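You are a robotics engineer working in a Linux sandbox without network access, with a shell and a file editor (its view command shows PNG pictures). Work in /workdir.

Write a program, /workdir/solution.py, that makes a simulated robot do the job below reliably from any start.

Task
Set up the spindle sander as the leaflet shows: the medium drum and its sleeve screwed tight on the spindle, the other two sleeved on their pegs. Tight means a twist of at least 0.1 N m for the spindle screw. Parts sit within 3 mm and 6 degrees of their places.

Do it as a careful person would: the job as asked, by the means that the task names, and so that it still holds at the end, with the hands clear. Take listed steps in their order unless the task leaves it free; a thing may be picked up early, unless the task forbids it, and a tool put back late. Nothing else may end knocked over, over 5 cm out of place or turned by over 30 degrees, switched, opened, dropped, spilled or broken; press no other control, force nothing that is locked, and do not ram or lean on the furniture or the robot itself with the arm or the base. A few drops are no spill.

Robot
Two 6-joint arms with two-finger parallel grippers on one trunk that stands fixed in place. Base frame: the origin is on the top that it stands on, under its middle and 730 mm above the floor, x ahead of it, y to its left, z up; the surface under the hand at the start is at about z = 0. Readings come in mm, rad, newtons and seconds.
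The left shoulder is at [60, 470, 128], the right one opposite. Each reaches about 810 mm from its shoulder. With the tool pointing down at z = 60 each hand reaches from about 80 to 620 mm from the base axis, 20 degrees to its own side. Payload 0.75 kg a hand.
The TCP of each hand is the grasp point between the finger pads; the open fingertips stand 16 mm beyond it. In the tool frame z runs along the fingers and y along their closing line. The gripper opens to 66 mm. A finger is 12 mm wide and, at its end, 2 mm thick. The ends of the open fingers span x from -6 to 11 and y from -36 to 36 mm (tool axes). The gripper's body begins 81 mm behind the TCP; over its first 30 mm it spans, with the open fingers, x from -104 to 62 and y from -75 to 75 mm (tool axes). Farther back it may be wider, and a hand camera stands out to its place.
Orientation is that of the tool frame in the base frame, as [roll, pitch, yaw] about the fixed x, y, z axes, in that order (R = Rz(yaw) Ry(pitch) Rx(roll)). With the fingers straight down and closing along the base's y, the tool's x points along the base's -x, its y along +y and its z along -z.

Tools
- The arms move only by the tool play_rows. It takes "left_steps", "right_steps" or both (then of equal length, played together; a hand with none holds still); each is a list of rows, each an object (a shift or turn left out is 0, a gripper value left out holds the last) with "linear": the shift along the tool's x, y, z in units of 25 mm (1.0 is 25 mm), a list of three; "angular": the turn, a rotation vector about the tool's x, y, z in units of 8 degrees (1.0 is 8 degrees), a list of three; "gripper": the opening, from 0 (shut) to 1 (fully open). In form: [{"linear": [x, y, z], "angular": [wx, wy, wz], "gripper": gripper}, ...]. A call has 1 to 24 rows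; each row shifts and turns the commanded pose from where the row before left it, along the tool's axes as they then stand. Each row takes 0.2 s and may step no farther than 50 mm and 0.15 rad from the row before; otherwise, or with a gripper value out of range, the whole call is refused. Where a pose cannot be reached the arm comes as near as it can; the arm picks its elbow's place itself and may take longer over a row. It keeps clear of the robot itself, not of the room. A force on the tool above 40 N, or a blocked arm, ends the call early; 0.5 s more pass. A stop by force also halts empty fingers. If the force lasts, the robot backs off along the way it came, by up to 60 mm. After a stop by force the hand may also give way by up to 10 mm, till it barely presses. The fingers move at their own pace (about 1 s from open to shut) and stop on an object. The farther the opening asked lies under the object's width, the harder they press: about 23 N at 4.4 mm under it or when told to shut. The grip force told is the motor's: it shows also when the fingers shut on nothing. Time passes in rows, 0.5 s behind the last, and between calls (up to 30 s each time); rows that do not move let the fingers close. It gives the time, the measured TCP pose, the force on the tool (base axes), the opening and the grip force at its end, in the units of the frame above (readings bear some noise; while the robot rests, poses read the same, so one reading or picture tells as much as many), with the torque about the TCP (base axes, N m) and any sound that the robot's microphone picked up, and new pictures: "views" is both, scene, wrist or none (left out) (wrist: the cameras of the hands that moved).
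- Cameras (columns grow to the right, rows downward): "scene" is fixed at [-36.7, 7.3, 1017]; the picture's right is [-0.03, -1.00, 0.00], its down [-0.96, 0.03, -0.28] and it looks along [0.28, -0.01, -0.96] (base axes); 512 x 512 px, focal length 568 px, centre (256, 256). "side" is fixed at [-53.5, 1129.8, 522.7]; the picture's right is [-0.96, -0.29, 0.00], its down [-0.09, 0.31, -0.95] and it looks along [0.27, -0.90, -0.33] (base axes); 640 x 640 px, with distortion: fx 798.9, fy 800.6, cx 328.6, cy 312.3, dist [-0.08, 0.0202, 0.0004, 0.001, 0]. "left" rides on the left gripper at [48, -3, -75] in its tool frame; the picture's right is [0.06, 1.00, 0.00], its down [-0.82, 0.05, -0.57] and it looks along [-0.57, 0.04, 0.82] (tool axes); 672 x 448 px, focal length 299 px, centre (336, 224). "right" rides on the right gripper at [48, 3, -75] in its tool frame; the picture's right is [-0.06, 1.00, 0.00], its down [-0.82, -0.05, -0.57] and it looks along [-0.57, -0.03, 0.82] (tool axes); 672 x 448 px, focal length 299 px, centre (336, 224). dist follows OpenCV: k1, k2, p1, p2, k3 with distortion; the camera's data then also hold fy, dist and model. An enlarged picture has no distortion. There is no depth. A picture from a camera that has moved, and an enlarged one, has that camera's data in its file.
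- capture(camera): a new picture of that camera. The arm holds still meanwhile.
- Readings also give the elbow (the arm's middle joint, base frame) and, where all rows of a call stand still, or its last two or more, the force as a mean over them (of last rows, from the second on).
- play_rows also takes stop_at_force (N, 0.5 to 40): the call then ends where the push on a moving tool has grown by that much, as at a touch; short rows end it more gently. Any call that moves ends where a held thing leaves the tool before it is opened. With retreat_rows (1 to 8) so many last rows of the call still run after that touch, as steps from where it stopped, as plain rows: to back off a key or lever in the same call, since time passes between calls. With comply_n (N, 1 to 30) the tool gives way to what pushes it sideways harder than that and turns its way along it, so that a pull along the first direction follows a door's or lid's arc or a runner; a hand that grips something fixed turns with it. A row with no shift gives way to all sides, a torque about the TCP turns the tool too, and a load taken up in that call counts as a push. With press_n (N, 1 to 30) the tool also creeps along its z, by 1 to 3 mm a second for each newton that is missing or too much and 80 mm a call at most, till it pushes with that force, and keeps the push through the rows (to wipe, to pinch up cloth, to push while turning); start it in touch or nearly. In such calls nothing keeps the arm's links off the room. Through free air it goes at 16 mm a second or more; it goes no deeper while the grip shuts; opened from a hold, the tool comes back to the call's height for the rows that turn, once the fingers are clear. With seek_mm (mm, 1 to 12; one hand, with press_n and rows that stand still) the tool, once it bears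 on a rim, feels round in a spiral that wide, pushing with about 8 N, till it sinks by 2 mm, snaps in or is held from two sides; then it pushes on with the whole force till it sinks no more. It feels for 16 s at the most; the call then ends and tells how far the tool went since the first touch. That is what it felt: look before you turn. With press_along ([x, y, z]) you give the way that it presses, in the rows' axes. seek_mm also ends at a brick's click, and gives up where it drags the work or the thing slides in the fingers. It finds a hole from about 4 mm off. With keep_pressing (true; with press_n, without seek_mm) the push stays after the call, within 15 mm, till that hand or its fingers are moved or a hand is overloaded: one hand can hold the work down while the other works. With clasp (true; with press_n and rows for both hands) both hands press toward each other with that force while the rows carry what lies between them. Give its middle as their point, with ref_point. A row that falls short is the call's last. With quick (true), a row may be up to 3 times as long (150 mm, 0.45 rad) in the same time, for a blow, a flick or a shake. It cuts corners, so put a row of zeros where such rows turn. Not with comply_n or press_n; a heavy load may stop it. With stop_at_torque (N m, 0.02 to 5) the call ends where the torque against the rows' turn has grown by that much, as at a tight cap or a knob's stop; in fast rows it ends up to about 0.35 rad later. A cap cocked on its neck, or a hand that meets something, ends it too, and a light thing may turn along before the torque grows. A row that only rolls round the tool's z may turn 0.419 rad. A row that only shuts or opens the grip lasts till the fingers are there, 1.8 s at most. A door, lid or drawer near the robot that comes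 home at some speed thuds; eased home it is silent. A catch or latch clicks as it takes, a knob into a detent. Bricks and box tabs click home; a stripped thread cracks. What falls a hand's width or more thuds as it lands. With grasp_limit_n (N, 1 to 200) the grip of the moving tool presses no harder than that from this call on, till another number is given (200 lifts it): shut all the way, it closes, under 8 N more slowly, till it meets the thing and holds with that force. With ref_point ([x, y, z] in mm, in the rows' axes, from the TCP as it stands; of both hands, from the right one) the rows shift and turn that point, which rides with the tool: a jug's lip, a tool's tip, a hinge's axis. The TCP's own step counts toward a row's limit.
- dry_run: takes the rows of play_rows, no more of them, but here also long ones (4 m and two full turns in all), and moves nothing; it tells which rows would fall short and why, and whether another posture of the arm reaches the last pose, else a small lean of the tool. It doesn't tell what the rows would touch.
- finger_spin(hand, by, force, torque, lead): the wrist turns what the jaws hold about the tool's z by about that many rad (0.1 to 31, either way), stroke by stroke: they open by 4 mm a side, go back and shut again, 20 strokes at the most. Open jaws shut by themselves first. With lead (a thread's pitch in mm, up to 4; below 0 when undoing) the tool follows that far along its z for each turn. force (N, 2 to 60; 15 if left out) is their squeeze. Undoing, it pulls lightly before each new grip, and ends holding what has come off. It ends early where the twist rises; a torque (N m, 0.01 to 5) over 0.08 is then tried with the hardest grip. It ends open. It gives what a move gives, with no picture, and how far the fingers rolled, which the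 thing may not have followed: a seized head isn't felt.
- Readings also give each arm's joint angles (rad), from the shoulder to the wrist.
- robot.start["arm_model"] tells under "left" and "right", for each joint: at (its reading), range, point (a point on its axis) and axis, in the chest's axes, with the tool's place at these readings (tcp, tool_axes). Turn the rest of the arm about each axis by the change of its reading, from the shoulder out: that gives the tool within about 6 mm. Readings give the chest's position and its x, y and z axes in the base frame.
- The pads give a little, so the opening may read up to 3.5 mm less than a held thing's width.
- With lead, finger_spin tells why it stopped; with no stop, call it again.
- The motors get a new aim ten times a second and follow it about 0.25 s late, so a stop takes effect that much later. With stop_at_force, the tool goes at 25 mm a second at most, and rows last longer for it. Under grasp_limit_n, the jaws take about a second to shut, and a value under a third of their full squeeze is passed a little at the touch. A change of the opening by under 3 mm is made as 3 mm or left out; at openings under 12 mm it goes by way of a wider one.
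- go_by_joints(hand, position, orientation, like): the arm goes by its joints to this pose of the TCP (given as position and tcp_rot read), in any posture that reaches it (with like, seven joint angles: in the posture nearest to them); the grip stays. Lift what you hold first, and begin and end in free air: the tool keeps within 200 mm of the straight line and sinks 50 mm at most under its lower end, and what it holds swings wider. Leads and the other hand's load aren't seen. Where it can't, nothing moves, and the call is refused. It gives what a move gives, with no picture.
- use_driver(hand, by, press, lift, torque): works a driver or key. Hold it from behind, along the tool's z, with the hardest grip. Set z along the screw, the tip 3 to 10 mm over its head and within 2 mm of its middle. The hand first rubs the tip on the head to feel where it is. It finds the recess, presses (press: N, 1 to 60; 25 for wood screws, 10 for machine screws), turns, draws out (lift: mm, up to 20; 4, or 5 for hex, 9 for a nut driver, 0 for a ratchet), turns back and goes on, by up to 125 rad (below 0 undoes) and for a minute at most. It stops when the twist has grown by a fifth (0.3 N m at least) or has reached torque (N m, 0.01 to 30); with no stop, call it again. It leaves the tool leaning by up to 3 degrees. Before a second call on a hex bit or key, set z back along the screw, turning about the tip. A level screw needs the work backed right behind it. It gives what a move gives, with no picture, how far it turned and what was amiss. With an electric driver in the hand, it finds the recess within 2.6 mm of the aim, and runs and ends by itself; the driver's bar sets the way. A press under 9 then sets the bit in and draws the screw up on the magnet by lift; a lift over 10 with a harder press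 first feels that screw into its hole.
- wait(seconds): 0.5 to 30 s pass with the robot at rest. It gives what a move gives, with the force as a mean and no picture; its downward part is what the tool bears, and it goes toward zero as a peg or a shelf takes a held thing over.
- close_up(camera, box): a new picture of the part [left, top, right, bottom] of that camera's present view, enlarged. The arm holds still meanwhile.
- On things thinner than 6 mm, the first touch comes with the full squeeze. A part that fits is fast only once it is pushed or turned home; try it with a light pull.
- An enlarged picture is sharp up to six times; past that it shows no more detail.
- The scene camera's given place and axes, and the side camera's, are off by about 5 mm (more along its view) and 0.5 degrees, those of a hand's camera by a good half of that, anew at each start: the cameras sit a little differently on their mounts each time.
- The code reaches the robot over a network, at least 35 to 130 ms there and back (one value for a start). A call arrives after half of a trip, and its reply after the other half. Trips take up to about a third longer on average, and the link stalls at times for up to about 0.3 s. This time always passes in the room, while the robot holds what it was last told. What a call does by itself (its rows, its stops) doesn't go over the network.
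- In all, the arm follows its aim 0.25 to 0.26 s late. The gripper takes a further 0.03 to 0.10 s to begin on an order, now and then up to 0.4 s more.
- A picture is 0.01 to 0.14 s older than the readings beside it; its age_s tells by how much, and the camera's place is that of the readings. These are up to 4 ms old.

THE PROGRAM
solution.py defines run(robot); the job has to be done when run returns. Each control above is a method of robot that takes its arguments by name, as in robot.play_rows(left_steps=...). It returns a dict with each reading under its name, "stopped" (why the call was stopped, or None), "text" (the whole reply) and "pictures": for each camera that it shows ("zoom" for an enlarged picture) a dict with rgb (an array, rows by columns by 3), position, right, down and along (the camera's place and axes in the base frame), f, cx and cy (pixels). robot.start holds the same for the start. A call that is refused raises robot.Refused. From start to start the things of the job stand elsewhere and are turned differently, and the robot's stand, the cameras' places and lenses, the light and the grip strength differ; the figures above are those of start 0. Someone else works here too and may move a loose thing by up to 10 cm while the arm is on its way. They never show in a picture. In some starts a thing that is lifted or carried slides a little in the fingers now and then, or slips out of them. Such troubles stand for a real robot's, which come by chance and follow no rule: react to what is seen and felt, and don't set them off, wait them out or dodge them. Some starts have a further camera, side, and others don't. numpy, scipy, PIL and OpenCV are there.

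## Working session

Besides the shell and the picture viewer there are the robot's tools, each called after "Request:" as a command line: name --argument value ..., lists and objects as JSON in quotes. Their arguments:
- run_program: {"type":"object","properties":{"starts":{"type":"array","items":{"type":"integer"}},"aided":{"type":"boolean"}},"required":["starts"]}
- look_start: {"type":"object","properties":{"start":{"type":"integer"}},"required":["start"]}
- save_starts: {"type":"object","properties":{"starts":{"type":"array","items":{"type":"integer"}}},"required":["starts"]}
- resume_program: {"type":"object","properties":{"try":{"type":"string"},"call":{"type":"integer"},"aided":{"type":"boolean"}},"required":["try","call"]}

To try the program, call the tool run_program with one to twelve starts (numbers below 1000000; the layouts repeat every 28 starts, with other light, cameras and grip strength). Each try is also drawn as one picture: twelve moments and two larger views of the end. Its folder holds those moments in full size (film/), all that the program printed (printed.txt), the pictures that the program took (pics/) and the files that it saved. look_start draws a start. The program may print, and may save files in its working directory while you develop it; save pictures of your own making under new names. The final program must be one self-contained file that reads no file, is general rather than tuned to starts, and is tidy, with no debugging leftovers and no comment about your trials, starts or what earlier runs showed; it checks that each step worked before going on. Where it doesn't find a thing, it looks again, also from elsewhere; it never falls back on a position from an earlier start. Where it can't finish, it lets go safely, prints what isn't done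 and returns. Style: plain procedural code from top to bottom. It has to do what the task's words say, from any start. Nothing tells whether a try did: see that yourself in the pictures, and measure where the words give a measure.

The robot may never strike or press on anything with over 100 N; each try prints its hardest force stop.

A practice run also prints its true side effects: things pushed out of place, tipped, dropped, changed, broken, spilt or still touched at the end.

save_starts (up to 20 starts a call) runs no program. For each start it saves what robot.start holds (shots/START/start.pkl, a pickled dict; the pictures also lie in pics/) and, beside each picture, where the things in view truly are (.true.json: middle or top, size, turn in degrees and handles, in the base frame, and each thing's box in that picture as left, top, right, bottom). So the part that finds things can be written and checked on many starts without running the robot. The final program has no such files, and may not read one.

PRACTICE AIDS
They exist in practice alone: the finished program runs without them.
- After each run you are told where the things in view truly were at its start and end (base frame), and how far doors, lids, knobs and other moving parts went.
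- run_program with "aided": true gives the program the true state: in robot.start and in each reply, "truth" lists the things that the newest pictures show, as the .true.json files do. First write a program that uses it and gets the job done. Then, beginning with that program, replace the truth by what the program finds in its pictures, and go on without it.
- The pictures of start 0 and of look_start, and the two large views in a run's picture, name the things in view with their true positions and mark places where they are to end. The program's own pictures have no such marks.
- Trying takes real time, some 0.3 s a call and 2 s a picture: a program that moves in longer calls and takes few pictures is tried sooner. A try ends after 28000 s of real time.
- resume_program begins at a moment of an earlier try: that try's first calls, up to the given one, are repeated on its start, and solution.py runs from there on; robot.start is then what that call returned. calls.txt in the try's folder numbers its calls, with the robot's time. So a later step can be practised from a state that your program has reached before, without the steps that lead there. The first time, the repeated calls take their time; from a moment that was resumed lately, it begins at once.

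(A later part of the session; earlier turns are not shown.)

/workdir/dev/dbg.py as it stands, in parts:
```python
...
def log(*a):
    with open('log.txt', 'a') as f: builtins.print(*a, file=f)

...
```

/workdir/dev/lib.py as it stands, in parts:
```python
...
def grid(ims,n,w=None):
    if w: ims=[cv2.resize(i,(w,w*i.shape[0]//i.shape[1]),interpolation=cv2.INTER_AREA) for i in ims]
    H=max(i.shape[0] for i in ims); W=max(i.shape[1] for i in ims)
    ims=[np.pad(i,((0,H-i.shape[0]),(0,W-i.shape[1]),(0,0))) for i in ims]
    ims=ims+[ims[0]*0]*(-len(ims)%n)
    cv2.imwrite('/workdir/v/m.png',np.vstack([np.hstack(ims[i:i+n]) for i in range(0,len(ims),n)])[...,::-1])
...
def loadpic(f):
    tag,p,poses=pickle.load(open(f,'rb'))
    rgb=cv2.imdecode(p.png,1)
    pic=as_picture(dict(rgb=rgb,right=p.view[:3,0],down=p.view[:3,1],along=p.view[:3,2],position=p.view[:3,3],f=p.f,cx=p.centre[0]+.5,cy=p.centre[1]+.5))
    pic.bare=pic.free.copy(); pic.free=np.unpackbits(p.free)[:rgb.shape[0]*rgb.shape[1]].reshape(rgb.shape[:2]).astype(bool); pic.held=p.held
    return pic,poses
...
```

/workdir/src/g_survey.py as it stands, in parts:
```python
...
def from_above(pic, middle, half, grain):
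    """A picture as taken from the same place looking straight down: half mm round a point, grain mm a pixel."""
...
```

```bash
cd /workdir; python3 - <<'E'
import glob,re,os
n=0
for f in sorted(glob.glob('runs/0[34]*/log.txt')):
    r=os.path.dirname(f)[5:]
    if r[:3] not in('035','036','040','041','045','046','047'): continue
    n+=1; name='';out=[];t0=0;k=0
    for l in open(f):
        if l.startswith('====='): name=' '.join(l.split()[1:3])
        if l.startswith('  width') or l.startswith('  at driver'): k+=1
        if l.startswith('STOP'): out.append((name,k,l.split()[1],' '.join(l.split()[3:9])))
    if out: print(r,out)
print(n)
E
for s in 151 152 157 160; do echo == $s; grep -A14 "DROP driver" runs/047_start$s/log.txt | grep -v "^travel\|^sander\|^survey" | cut -c1-150; done
```

```text
035_start58 [('washer 0', 1, '117.5', 'stopped in row 20 (left hand):')]
035_start62 [('screw 2', 8, '706.0', 'stopped in row 21 (right hand):'), ('screw 2', 8, '707.4', 'stopped in row 5 (right hand):'), ('large drum', 10, '912.0', 'stopped in row 5 (right hand):'), ('large drum', 10, '927.0', 'stopped in row 16 (right hand):'), ('large drum', 10, '929.3', 'stopped in row 5 (right hand):'), ('large drum', 10, '931.0', 'stopped in row 5 (right hand):'), ('large drum', 10, '933.5', 'stopped in row 5 (right hand):'), ('large drum', 10, '934.8', 'stopped in row 4 (right hand):'), ('large drum', 10, '936.4', 'stopped in row 4 (right hand):'), ('large drum', 10, '937.7', 'stopped in row 4 (right hand):'), ('large drum', 10, '939.2', 'stopped in row 4 (right hand):'), ('large drum', 10, '940.6', 'stopped in row 5 (right hand):'), ('large drum', 10, '943.4', 'stopped in row 11 (right hand):'), ('large drum', 10, '950.5', 'stopped in row 5 (right hand):'), ('large drum', 10, '952.7',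 'stopped in row 5 (right hand):'), ('large drum', 10, '954.3', 'stopped in row 5 (right hand):'), ('large drum', 10, '956.7', 'stopped in row 4 (right hand):'), ('large drum', 10, '958.1', 'stopped in row 5 (right hand):'), ('large drum', 10, '959.4', 'stopped in row 4 (right hand):'), ('large drum', 10, '960.7', 'stopped in row 4 (right hand):'), ('large drum', 10, '962.0', 'stopped in row 4 (right hand):'), ('large drum', 10, '963.4', 'stopped in row 4 (right hand):'), ('large drum', 10, '966.2', 'stopped in row 12 (right hand):'), ('large drum', 10, '973.4', 'stopped in row 5 (right hand):'), ('large drum', 10, '975.5', 'stopped in row 5 (right hand):'), ('large drum', 10, '977.0', 'stopped in row 5 (right hand):'), ('large drum', 10, '979.5', 'stopped in row 4 (right hand):'), ('large drum', 10, '980.8', 'stopped in row 5 (right hand):'), ('large drum', 10, '982.1', 'stopped in row 4 (right hand):'), ('large drum', 10, '983.4', 'stopped in row 4 (right hand):'), ('large drum', 10, '984.7', 'stopped in row 4 (right hand):'), ('large drum', 10, '986.2', 'stopped in row 4 (right hand):'), ('large drum', 10, '988.9', 'stopped in row 12 (right hand):'), ('large drum', 10, '995.8', 'stopped in row 4 (right hand):'), ('large drum', 10, '997.9', 'stopped in row 5 (right hand):'), ('large drum', 10, '999.6', 'stopped in row 5 (right hand):'), ('large drum', 10, '1002.0', 'stopped in row 4 (right hand):'), ('large drum', 10, '1003.3', 'stopped in row 4 (right hand):'), ('large drum', 10, '1004.6', 'stopped in row 4 (right hand):'), ('large drum', 10, '1005.9', 'stopped in row 4 (right hand):'), ('large drum', 10, '1007.2', 'stopped in row 4 (right hand):'), ('large drum', 10, '1008.4', 'stopped in row 4 (right hand):'), ('large drum', 10, '1011.3', 'stopped in row 12 (right hand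):'), ('large drum', 10, '1018.5', 'stopped in row 5 (right hand):'), ('large drum', 10, '1020.7', 'stopped in row 5 (right hand):'), ('large drum', 10, '1022.3', 'stopped in row 5 (right hand):'), ('large drum', 10, '1024.8', 'stopped in row 4 (right hand):'), ('large drum', 10, '1026.1', 'stopped in row 4 (right hand):'), ('large drum', 10, '1027.4', 'stopped in row 4 (right hand):'), ('large drum', 10, '1028.6', 'stopped in row 4 (right hand):'), ('large drum', 10, '1029.9', 'stopped in row 4 (right hand):'), ('large drum', 10, '1031.2', 'stopped in row 4 (right hand):'), ('large drum', 10, '1034.1', 'stopped in row 12 (right hand):'), ('large drum', 10, '1041.3', 'stopped in row 5 (right hand):'), ('large drum', 10, '1043.5', 'stopped in row 5 (right hand):'), ('large drum', 10, '1045.1', 'stopped in row 5 (right hand):'), ('large drum', 10, '1047.6', 'stopped in row 5 (right hand):'), ('large drum', 10, '1048.9', 'stopped in row 4 (right hand):'), ('large drum', 10, '1050.2', 'stopped in row 4 (right hand):'), ('large drum', 10, '1051.5', 'stopped in row 4 (right hand):'), ('large drum', 10, '1052.9', 'stopped in row 4 (right hand):'), ('large drum', 10, '1054.5', 'stopped in row 4 (right hand):'), ('large drum', 10, '1057.2', 'stopped in row 12 (right hand):'), ('large drum', 10, '1064.5', 'stopped in row 5 (right hand):'), ('large drum', 10, '1066.6', 'stopped in row 5 (right hand):'), ('large drum', 10, '1068.1', 'stopped in row 4 (right hand):'), ('large drum', 10, '1070.6', 'stopped in row 4 (right hand):'), ('large drum', 10, '1071.9', 'stopped in row 4 (right hand):'), ('large drum', 10, '1073.2', 'stopped in row 4 (right hand):'), ('large drum', 10, '1074.5', 'stopped in row 4 (right hand):'), ('large drum', 10, '1075.7', 'stopped in row 4 (right hand):'), ('large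 drum', 10, '1077.0', 'stopped in row 4 (right hand):'), ('large drum', 10, '1079.9', 'stopped in row 12 (right hand):'), ('large drum', 10, '1087.0', 'stopped in row 5 (right hand):'), ('large drum', 10, '1089.3', 'stopped in row 5 (right hand):'), ('large drum', 10, '1090.9', 'stopped in row 5 (right hand):'), ('large drum', 10, '1093.3', 'stopped in row 4 (right hand):'), ('large drum', 10, '1094.6', 'stopped in row 4 (right hand):'), ('large drum', 10, '1095.9', 'stopped in row 4 (right hand):'), ('large drum', 10, '1097.1', 'stopped in row 4 (right hand):'), ('large drum', 10, '1098.5', 'stopped in row 4 (right hand):'), ('large drum', 10, '1099.8', 'stopped in row 4 (right hand):'), ('large drum', 10, '1102.5', 'stopped in row 11 (right hand):'), ('large drum', 10, '1109.5', 'stopped in row 4 (right hand):'), ('large drum', 10, '1111.6', 'stopped in row 5 (right hand):'), ('large drum', 10, '1113.1', 'stopped in row 5 (right hand):'), ('large drum', 10, '1115.6', 'stopped in row 5 (right hand):'), ('large drum', 10, '1116.9', 'stopped in row 4 (right hand):'), ('large drum', 10, '1118.4', 'stopped in row 4 (right hand):'), ('large drum', 10, '1119.6', 'stopped in row 4 (right hand):'), ('large drum', 10, '1120.9', 'stopped in row 4 (right hand):'), ('large drum', 10, '1122.2', 'stopped in row 4 (right hand):'), ('large drum', 10, '1125.0', 'stopped in row 12 (right hand):')]
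035_start66 [('throat ring', 4, '287.4', 'stopped in row 15 (left hand):')]
036_start87 [('large sleeve', 11, '787.6', 'stopped in row 12 (right hand):'), ('small sleeve', 14, '1067.8', 'stopped in row 13 (right hand):'), ('small sleeve', 14, '1070.4', 'stopped in row 10 (right hand):')]
036_start90 [('screw 8', 8, '674.6', 'stopped in row 16 (right hand):')]
036_start92 [('clamp disc', 5, '361.7', 'stopped in row 12 (right hand):')]
036_start94 [('washer 3', 4, '179.7', 'stopped in row 5 (left hand):')]
040_start125 [('washer 1', 2, '232.4', 'stopped in row 5 (left hand):'), ('screw 1', 9, '775.1', 'stopped in row 24 (left hand):')]
041_start131 [('medium drum', 2, '204.7', 'stopped in row 14 (right hand):')]
041_start132 [('throat ring', 4, '280.3', 'stopped in row 10 (left hand):'), ('screw 1', 8, '607.5', 'stopped in row 1 (left hand):'), ('driver 0', 11, '816.5', 'stopped in row 3 (right hand):')]
041_start138 [('throat ring', 7, '531.5', 'stopped in row 8 (right hand):')]
045_start140 [('throat ring', 6, '1040.5', 'stopped in row 8 (left hand):')]
045_start141 [('washer 1', 2, '193.1', 'stopped in row 8 (left hand):'), ('throat ring', 6, '459.8', 'stopped in row 12 (left hand):')]
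046_start140 [('medium sleeve', 4, '351.4', 'stopped in row 12 (left hand):')]
046_start141 [('washer 1', 2, '190.3', 'stopped in row 11 (left hand):')]
046_start144 [('medium drum', 3, '344.8', 'stopped in row 11 (right hand):'), ('clamp disc', 9, '1037.4', 'stopped in row 18 (right hand):')]
046_start146 [('driver 0', 8, '594.5', 'stopped in row 14 (right hand):')]
047_start151 [('driver 4', 8, '865.5', 'stopped in row 4 (right hand):')]
047_start160 [('throat ring', 4, '319.0', 'stopped in row 10 (left hand):')]
54
== 151
DROP driver 0.35 727.8
driver [0.55 0.35 0.21 0.46] [ 432. -434.  200.] [ 366. -191.   33.] [ 174. -312.   33.] [ -50. -154.   21.]
===== driver 0 1.2 [  -0.     -0.      1.    431.52 -433.6    21.66] 735.6
  driver 121 True 0.46 [ 18.63  11.47 -58.2 ] [ -0.92 -10.68   0.73]
  driver 122 False 0.79 [ 41.01   1.4  -14.7 ] [0.08 6.88 0.48]
  driver 123 True 0.32 [-10.79   2.11  11.2 ] [ 0.26  5.23 -0.04]
  driver 124 False 0.42 [12.33  1.62 -7.21] [ 0.25 -6.12 -0.16]
===== driver 1 2.3 [  -0.      0.      1.    433.33 -453.27    8.24] 758.3
  driver 125 True 0.81 [37.32 -2.28  3.25] [-0.01  8.94  0.14]
  driver 126 True 0.34 [ 6.    5.06 -8.21] [ 0.26 -4.4  -0.15]
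== 152
DROP driver 0.78 572.6
driver [0.55 0.89 0.61 0.41 0.34] [ 478. -365.  196.] [455.  15.  34.] [456. -15.  33.] [ 292. -240.   33.] [ 283. -137.   33.]
===== driver 0 inf [  -0.02    1.      0.03  458.36 -163.33   28.9 ] 582.4
===== driver 0 inf [  -0.02    1.      0.03  458.36 -163.33   28.9 ] 582.4
== 157
DROP driver 0.51 509.5
driver [0.55 0.64 0.49 0.62 0.3 ] [ 494. -303.  196.] [524.  35.  33.] [ 388. -316.   33.] [507.  13.  33.] [299. -67.  33.]
===== driver 0 inf [   0.61    0.79    0.04  414.85 -105.47   25.86] 519.5
===== driver 0 inf [   0.61    0.79    0.04  414.85 -105.47   25.86] 519.5
== 160
DROP driver 0.33 828.1
driver [0.55 0.44 0.26 0.4 ] [ 459. -354.  191.] [ 544. -208.   21.] [ 203. -245.   33.] [299.  77.  33.]
===== driver 0 0.8 [  -0.     -0.      1.    458.76 -353.8    13.01] 837.0
  driver 109 True 0.59 [-37.59  -9.04  -9.22] [-1.53 11.73  0.14]
  driver 110 False 0.83 [-41.62  -3.69  -8.58] [-1.48  9.69  0.02]
  driver 111 True 0.48 [ 6.17  4.16 -8.13] [-0.88 -1.74 -0.13]
  driver 112 False 0.75 [ 5.47  3.97 -8.95] [-0.76 -2.22 -0.24]
  at driver [-1.55 -0.61 -0.18] [ 0.  -1.   1.4]
  driver 113 True 0.71 [ 2.11 -0.06 -9.31] [0.78 3.45 0.13]
===== driver 1 0.6 [   0.     -0.      1.    450.84 -294.74   -1.78] 872.2
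```

```bash
cd /workdir && grep -B3 -A8 "STOP 594.5" runs/046_start146/log.txt | cut -c1-170; grep -B6 -A2 "STOP 674.6" runs/036_start90/log.txt | cut -c1-170; cd runs; python3 - <<'E'
import sys; sys.path.insert(0,'/workdir')
exec(open('/workdir/dev/lib.py').read())
import os
ims=[]
for s,t in ((151,727),(152,572),(157,509),(160,828)):
    fs=sorted((int(os.path.basename(f)[5:-4]),f) for f in glob.glob('047_start%d/bench*.pkl'%s)); f=[f for k,f in fs if k>t][0]
    pic=loadpic(f)[0]; top=from_above(pic,np.array([370,-150,20.]),(330,400),1.0); ims.append(np.clip(top.image,0,255).astype(np.uint8))
grid(ims,2,760)
E
```

```text
  driver 84 True 0.88 [0.68 0.02 0.57] [ 0.39  0.2  -0.16]
  driver 85 True 0.84 [0.04 0.06 0.03] [-0.01  0.16 -0.34]
travel right 0.0 0.0 13.3 [31. 51.] 0.0
STOP 594.5 right stopped in row 14 (right hand): the held thing left the tool; the commanded pose is now the measured one
travel right 0.0 0.0 38.3 [72. 63.] 0.0
sander [0.96 0.55 0.49]
driver [0.55 0.86 0.48 0.51 0.24] [ 423. -342.  196.] [370. -63.  33.] [ 292. -276.   33.] [375. -92.  33.] [260. 140.  33.]
survey 602.6 small sleeve [ 295. -271.   47.  100.] large drum [424. -89.  47. 100.] large sleeve [ 334. -343.   47.  100.] small drum [ 223. -180.   47.  100.]
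===== driver 0 8.4 [  -0.19    0.98   -0.01  402.66 -237.82   35.12] 602.6
travel right 0.0 0.0 34.1 [63. 59.] 0.0
  driver 86 True 0.94 [ 1.82 -0.23  1.91] [ 0.15  0.92 -0.79]
  driver 87 True 0.96 [ 0.22 -0.45 -0.18] [0.08 0.18 0.47]
  driver 116 0.97 [-1.36  3.31 -3.88] [ 0.21  0.06 -0.05]
  driver 117 0.98 [ 0.7  -0.97  0.67] [0.17 0.08 0.12]
  at driver [-1.35  0.3  -0.86] [ 0.9 -0.5  1.2]
  driver 118 0.97 [-0.4  0.1  0.7] [-0.1   0.28  0.22]
  driver 119 0.99 [0.02 0.03 0.01] [-0.06 -0.08 -0.  ]
travel right 0 0 10.8 [28. 51.]
STOP 674.6 right stopped in row 16 (right hand): the held thing left the tool; the commanded pose is now the measured one
travel right 0 0 18.3 [71. 43.]
```

View /workdir/v/m.png

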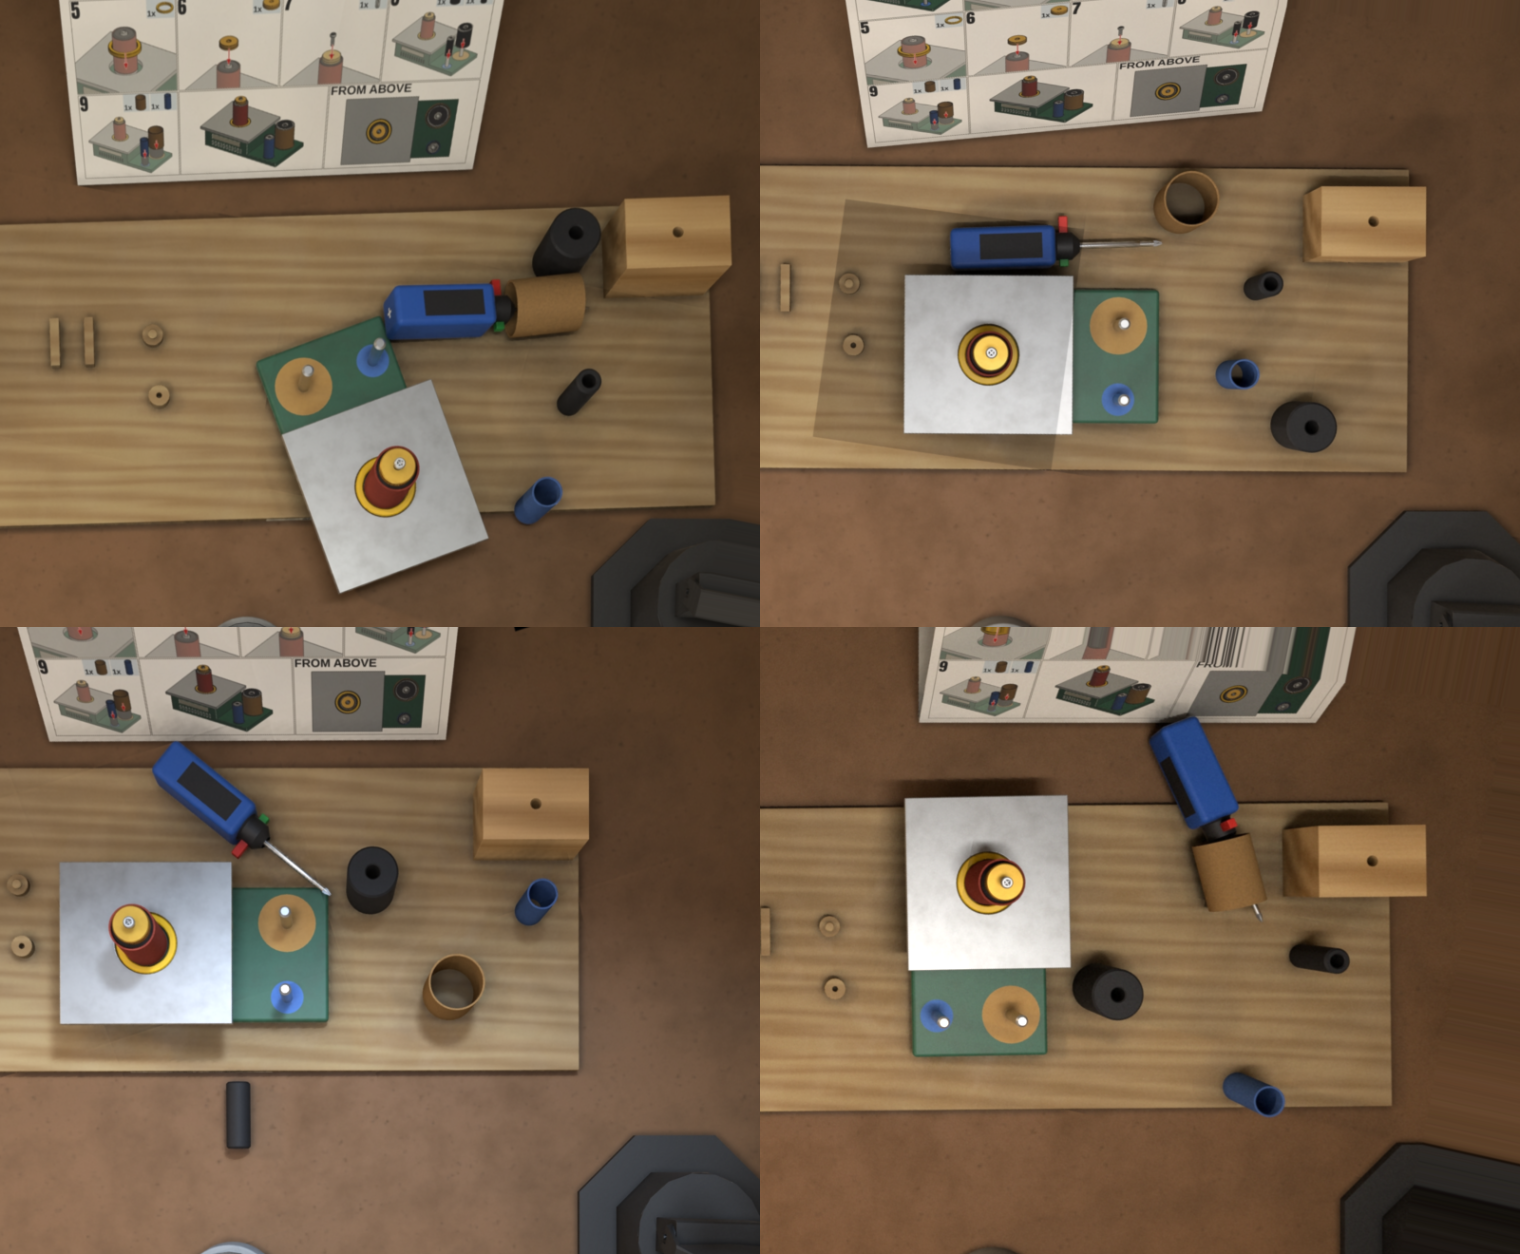

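```bash
cd /workdir && ls && wc -l src/*.py && ls runs | tail -20
```

```text
build.py
chk.py
dev
insp.py
lg
lgq
lgs
m.py
mont.py
pics
runs
shots
solution.py
src
src_041
src_046
start0
tab.py
v
   116 src/a_const.py
   100 src/b_geom.py
   354 src/c_edges.py
   124 src/d_arm.py
   165 src/e_room.py
   281 src/f_look.py
   360 src/g_survey.py
   234 src/h_plan.py
   256 src/i_work.py
   233 src/j_driver.py
   114 src/k_job.py
  2337 total
045_start140
045_start141
045_start143
045_start144
045_start146
045_start147
046_start140
046_start141
046_start143
046_start144
046_start146
046_start147
046_start148
046_start150
047_start151
047_start152
047_start153
047_start154
047_start157
047_start160
```

```bash
cd /workdir && cat src/j_driver.py
```

```text
# ---------------------------------------------------------------- tightening the screw

def fit_driver(pic, guess, lowest, reach):
    """The driver's pose in the camera's frame, searched within reach pixels, or None."""
    guess = guess @ frame(origin=DRIVER.grip * UP)
    scales = 1 + np.linspace(-1, 1, 5) * reach / 400
    tilts = np.linspace(-1, 1, 3) * 0.07 if reach < 40 else np.linspace(-1, 1, 5) * 0.16
    for patched in (True, False):
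        outline = handle_outline(lowest, patched)
        starts = [slide_outline(pic, variants(guess @ nudge([0, 0, z, 0, tilt, 0]), np.zeros(3), scales), outline,
                                reach, False) for z in (-10, 0, 10) for tilt in tilts]
        pose, share, _ = max((fit_outline(pic, start, outline, [3, 3, 3, 0.03, 0.04, 0.04], (8, 6, 4, 3, 2), False)
                              for start in [guess, *starts]), key=lambda found: found[1])
        log('  driver', show('driver', pic, [(pose, outline, False)]), patched, round(share, 2), (invert(guess) @ pose)[:3, 3], turn_vector((invert(guess) @ pose)[:3, :3]) / DEG)  #DBG
        if share > 0.7:
            return pose @ frame(origin=-DRIVER.grip * UP)
    return None


def measure_driver(arm, lowest=0):
    """Measures how the driver sits in the fingers. Returns whether it was seen there."""
    pic = snap(arm)
    for reach in (10, 60):
        pose = fit_driver(pic, invert(arm.mount) @ arm.grasp, lowest, reach)
        if pose is not None:
            arm.grasp = arm.mount @ pose
            return holding(arm, 'driver')
    return False


def look_past_driver(arm, place, radius):
    pic = snap(arm, place, radius)
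    pic.held = 'driver', invert(arm.mount) @ arm.grasp
    return pic


def find_head(arm, expected, reach):
    """The pose of the screw head's top, searched within reach mm by way of the disc under it, or None."""
    screw, disc = PARTS['screw'], PARTS['clamp disc']

    def disc_outline(eye):
        edges = part_edges('clamp disc', eye)
        return edges[np.hypot(edges[:, 0], edges[:, 1]) > disc.r - 2]

    def head_outline(eye):
        return screw_edges(eye + screw.h * UP, False) - np.r_[screw.h * UP, 0, 0, 0]

    pic = look_past_driver(arm, carry(expected, -8 * UP), disc.r + 4 + reach)
    guess = invert(pic.view) @ expected @ frame(origin=-(disc.h + 7) * UP)
    starts = [slide_outline(pic, [pose], disc_outline, int((reach + 2) * pic.f / guess[2, 3]))
              for pose in variants(guess, np.zeros(3), (0.97, 0.985, 1, 1.015, 1.03))]
    below, share, _ = max((fit_outline(pic, start, disc_outline, [3, 3, 4, 0.003, 0.003, 0.001]) for start in starts),
                          key=lambda found: found[1])
    head, head_share, _ = max((fit_outline(pic, below @ frame(origin=(disc.h + height) * UP), head_outline,
                                           [0.3, 0.3, 2, 0.002, 0.002, 0.001], (4, 3, 2)) for height in (4, 6, 8, 10)),
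                              key=lambda found: found[1])
    log('  head', show('head', pic, [(head, head_outline, True), (below, disc_outline, True), (pic.held[1], driver_edges, False)]), round(share, 2), round(head_share, 2), (invert(below) @ head)[:3, 3], (invert(expected) @ pic.view @ head)[:3, 3])  #DBG
    return pic.view @ head if share > 0.4 and head_share > 0.5 else None


def find_socket(arm, expected, reach):
    """The pose of the mouth of the driver's hole in its block, searched within reach mm, or None."""
    def outline(eye):
        return np.vstack([rectangle_edges([0, 0, 0], BLOCK_HALF[::-1], 4), circle_edges([0, 0, 0], SOCKET_RADIUS, 60)])

    pic = look_past_driver(arm, expected[:3, 3], 50 + reach)
    guess = invert(pic.view) @ expected
    starts = variants(guess, np.zeros(3), turns=[(0, 0, a * DEG) for a in (-6, -3, 0, 3, 6)])
    guess = slide_outline(pic, starts, outline, int((reach + 2) * pic.f / guess[2, 3]))
    pose, share, _ = fit_outline(pic, guess, outline, [3, 3, 3, 0.003, 0.003, 0.04])
    log('  socket', show('socket', pic, [(pose, outline, True), (pic.held[1], driver_edges, False)]), round(share, 2), (invert(expected) @ pic.view @ pose)[:3, 3])  #DBG
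    return pic.view @ pose if share > 0.45 else None


def aim_driver(cell, arm, find, target, leeway):
    """Brings the driver's tip just over a target. Returns the target's pose as last seen, or None."""
    solids, shape, axis = solids_of(cell, arm), hand_shape(2 * DRIVER.r), target[:3, 2]
    headings = HEADINGS if find is find_head else [0]
    tools = [target @ frame(about_z(heading)) @ invert(arm.grasp) for heading in headings]
    tool = min(tools, key=lambda tool: pose_cost(solids, arm.hand, tool, (-15, 15, 45), shape))
    if not travel(cell, arm, shifted(tool, 45 * axis)):
        return None
    for height, gain, reach in [(28, 0.9, 16), (14, 0.8, 5)] + [(5, 0.6, 2)] * 10:
        come_down(arm, tool_for(arm, shifted(target, height * axis)), gain)
        target = find(arm, target, reach) if measure_driver(arm) else None
        if target is None:
            return None
        over = invert(target) @ tool_now(arm) @ arm.grasp
        log(' tip', over[:3, 3], over[:2, 2] / DEG, arm.force)  #DBG
        if height < 10 and np.hypot(*over[:2, 3]) < leeway:
            return target
        leeway += 0.05
    return None


def in_block(cell):
    return cell.driver is not None and cell.driver[2, 2] > 0.9


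def driver_grasp(cell, arm):
    """The cost of the best grasp of the driver and the tool's pose in its frame. It is held in balance if it lies."""
    solids, shape = solids_of(Record(**{**vars(cell), 'driver': None})), hand_shape(DRIVER_OPENING)
    choices = [(0, grasp_pose('driver', DRIVER_LEAN))] if in_block(cell) else [
        (abs(lower - 15) / 10 + abs(lean) / 10, shifted(grasp_pose('driver', DRIVER_LEAN + lean * DEG), -lower * UP))
        for lower in (-10, 0, 15, 30) for lean in (-14, 0, 14)]
    return min(((cost + pose_cost(solids, arm.hand, cell.driver @ grasp, (0, 30, 70), shape), grasp)
                for cost, grasp in choices), key=lambda choice: choice[0])


def take_driver(cell, arm, grasp):
    """Takes the driver by its sides, so that the camera sees its tip, and lifts it."""
    lowest, backed = SOCKET_DEPTH * in_block(cell), shifted(grasp, [14, 0, 0])
    if not bring_hand(cell, arm, shifted(cell.driver @ backed, (headroom(arm.hand, cell.driver @ backed) + 5) * UP)):
        return
    for height, reach in ((85, 100), (60, 20)) if in_block(cell) else ((65, 100), (35, 20)):
        come_down(arm, shifted(cell.driver @ backed, height * UP), 0.9)
        pic = snap(arm)
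        pose = fit_driver(pic, invert(pic.view) @ cell.driver, lowest, reach)
        if pose is None:
            return
        cell.driver = driver = pic.view @ pose
        if in_block(cell):
            cell.stand = cell.driver = frame(swing(driver[:3, 2], UP) @ driver[:3, :3], driver[:3, 3])
    if not in_block(cell):
        set_opening(arm, DRIVER_OPENING)
    if go_straight(arm, shifted(driver @ grasp, 8 * UP), 8):
        go_straight(arm, shifted(driver @ grasp, 0.7 * miss_of(arm, tool_aimed(arm), DRIVER.pad)), 4)
        log('  at driver', miss_of(arm, driver @ grasp, DRIVER.pad) @ driver[:3, :3], arm.force)  #DBG
        set_opening(arm, 0, grasp_limit_n=DRIVER.squeeze)
        arm.grasp = invert(tool_now(arm)) @ driver
        if measure_driver(arm, lowest):
            arm.held, cell.driver = 'driver', None
            rise(arm, SOCKET_DEPTH + 36, step=8)
            measure_driver(arm)
            return
    leave_driver(cell, arm)


def fetch_driver(cell, arm):
    """Gets the driver into the hand from its block or from where it has fallen. Returns whether the hand holds it."""
    for attempt in range(5):
        if arm.held and holding(arm, 'driver'):
            return True
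        if arm.held or attempt > 1:
            arm.held = None
            rise(arm, 60)
            survey(cell, 'driver')
        cost, grasp = driver_grasp(cell, arm)
        log('===== driver', attempt, round(cost, 1), cell.driver[:3, 2:].T.ravel(), DBG.t)  #DBG
        if cost < np.inf or in_block(cell):
            take_driver(cell, arm, grasp)
        elif not clear_round(cell, carry(cell.driver, DRIVER.grip * UP)):
            break
    return arm.held is not None and holding(arm, 'driver')


def leave_driver(cell, arm):
    set_opening(arm, FULL_OPENING)
    arm.held = None
    go_straight(arm, shifted(tool_aimed(arm), 12 * cell.driver[:3, 0] + 90 * UP), 10)


def press_driver(arm, head, force):
    """Presses the driver on the screw, which makes it run, while it gets on. Returns whether its clutch let go."""
    depths = [-np.inf] * 2
    for spell in range(6):
        take_readings(arm, arm.robot.play_rows(**{arm.hand + '_steps': [{}] * 20}, press_n=force,
                                               press_along=(-arm.grasp[:3, 2]).tolist()))
        tip = carry(invert(head) @ tool_now(arm), arm.grasp[:3, 3])
        log(' press', tip, arm.force, arm.torque, arm.heard, DBG.t)  #DBG
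        depths.append(-tip[2])
        if 'click' in arm.heard or arm.stopped or depths[-1] < depths[-3] + 0.6 or np.linalg.norm(tip) > 28:
            break
    return 'click' in arm.heard


def drive_screw(cell, arm, force):
    """Runs the screw home and draws the driver off it. Returns whether the clutch let go on the seated screw."""
    expected = seat_pose(cell.sander, 'screw') @ frame(origin=(PARTS['screw'].h + 4) * UP)
    head = aim_driver(cell, arm, find_head, expected, 0.7)
    if head is None:
        return False
    axis = head[:3, 2]
    sink(arm, tool_for(arm, shifted(head, -2 * axis)), arm.grasp[:3, 3], axis)
    slack = arm.torque @ axis
    clicked = press_driver(arm, head, force)
    for step in range(5):
        if arm.torque @ axis > slack + 0.12:
            go_straight(arm, tool_aimed(arm) @ arm.grasp @ frame(about_z(DEG)) @ invert(arm.grasp), 8)
            log(' unwind', round(slack, 2), arm.torque, arm.heard)  #DBG
    for step in range(12):
        if carry(invert(head) @ tool_now(arm), arm.grasp[:3, 3])[2] < 22:
            go_straight(arm, shifted(tool_aimed(arm), 15 * axis), 8)
    settle(arm, arm.q)
    log(' settled', (arm.q - arm.aim) / DEG, DBG.t)  #DBG
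    return clicked


def return_driver(cell, arm):
    """Sets the driver back into its block. Returns whether it stands there."""
    mouth = aim_driver(cell, arm, find_socket, cell.stand @ frame(origin=SOCKET_DEPTH * UP), 1.0)
    if mouth is None:
        return False
    cell.stand, tip = mouth @ frame(origin=-SOCKET_DEPTH * UP), arm.grasp[:3, 3]
    if sink(arm, tool_for(arm, shifted(mouth, -12 * UP)), tip) < 6:
        go_straight(arm, tool_for(arm, shifted(cell.stand, 6 * UP)), 5, stop_at_force=20)
        sink(arm, tool_for(arm, cell.stand), tip)
    log(' returned', carry(invert(cell.stand) @ tool_now(arm), tip), arm.force)  #DBG
    if measure_driver(arm, SOCKET_DEPTH) and carry(invert(cell.stand) @ tool_now(arm), arm.grasp[:3, 3])[2] < 15:
        cell.driver = cell.stand
        leave_driver(cell, arm)
        return True
    rise(arm, SOCKET_DEPTH + 20)
    return False


def tighten(cell):
    """Tightens the screw with the driver and puts that back. Returns whether the screw is tight."""
    arm, tight = cell.arms[HANDS.index('right')], False
    for attempt in range(5):
        if tight or not fetch_driver(cell, arm):
            break
        tight = drive_screw(cell, arm, DRIVER_PRESS + attempt)
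    for attempt in range(5):
        if in_block(cell) or not fetch_driver(cell, arm) or return_driver(cell, arm):
            break
    if arm.held:
        put_down(cell, arm)
    if not in_block(cell):
        print('Not done: the screwdriver is not back in its block.')
    return tight
```

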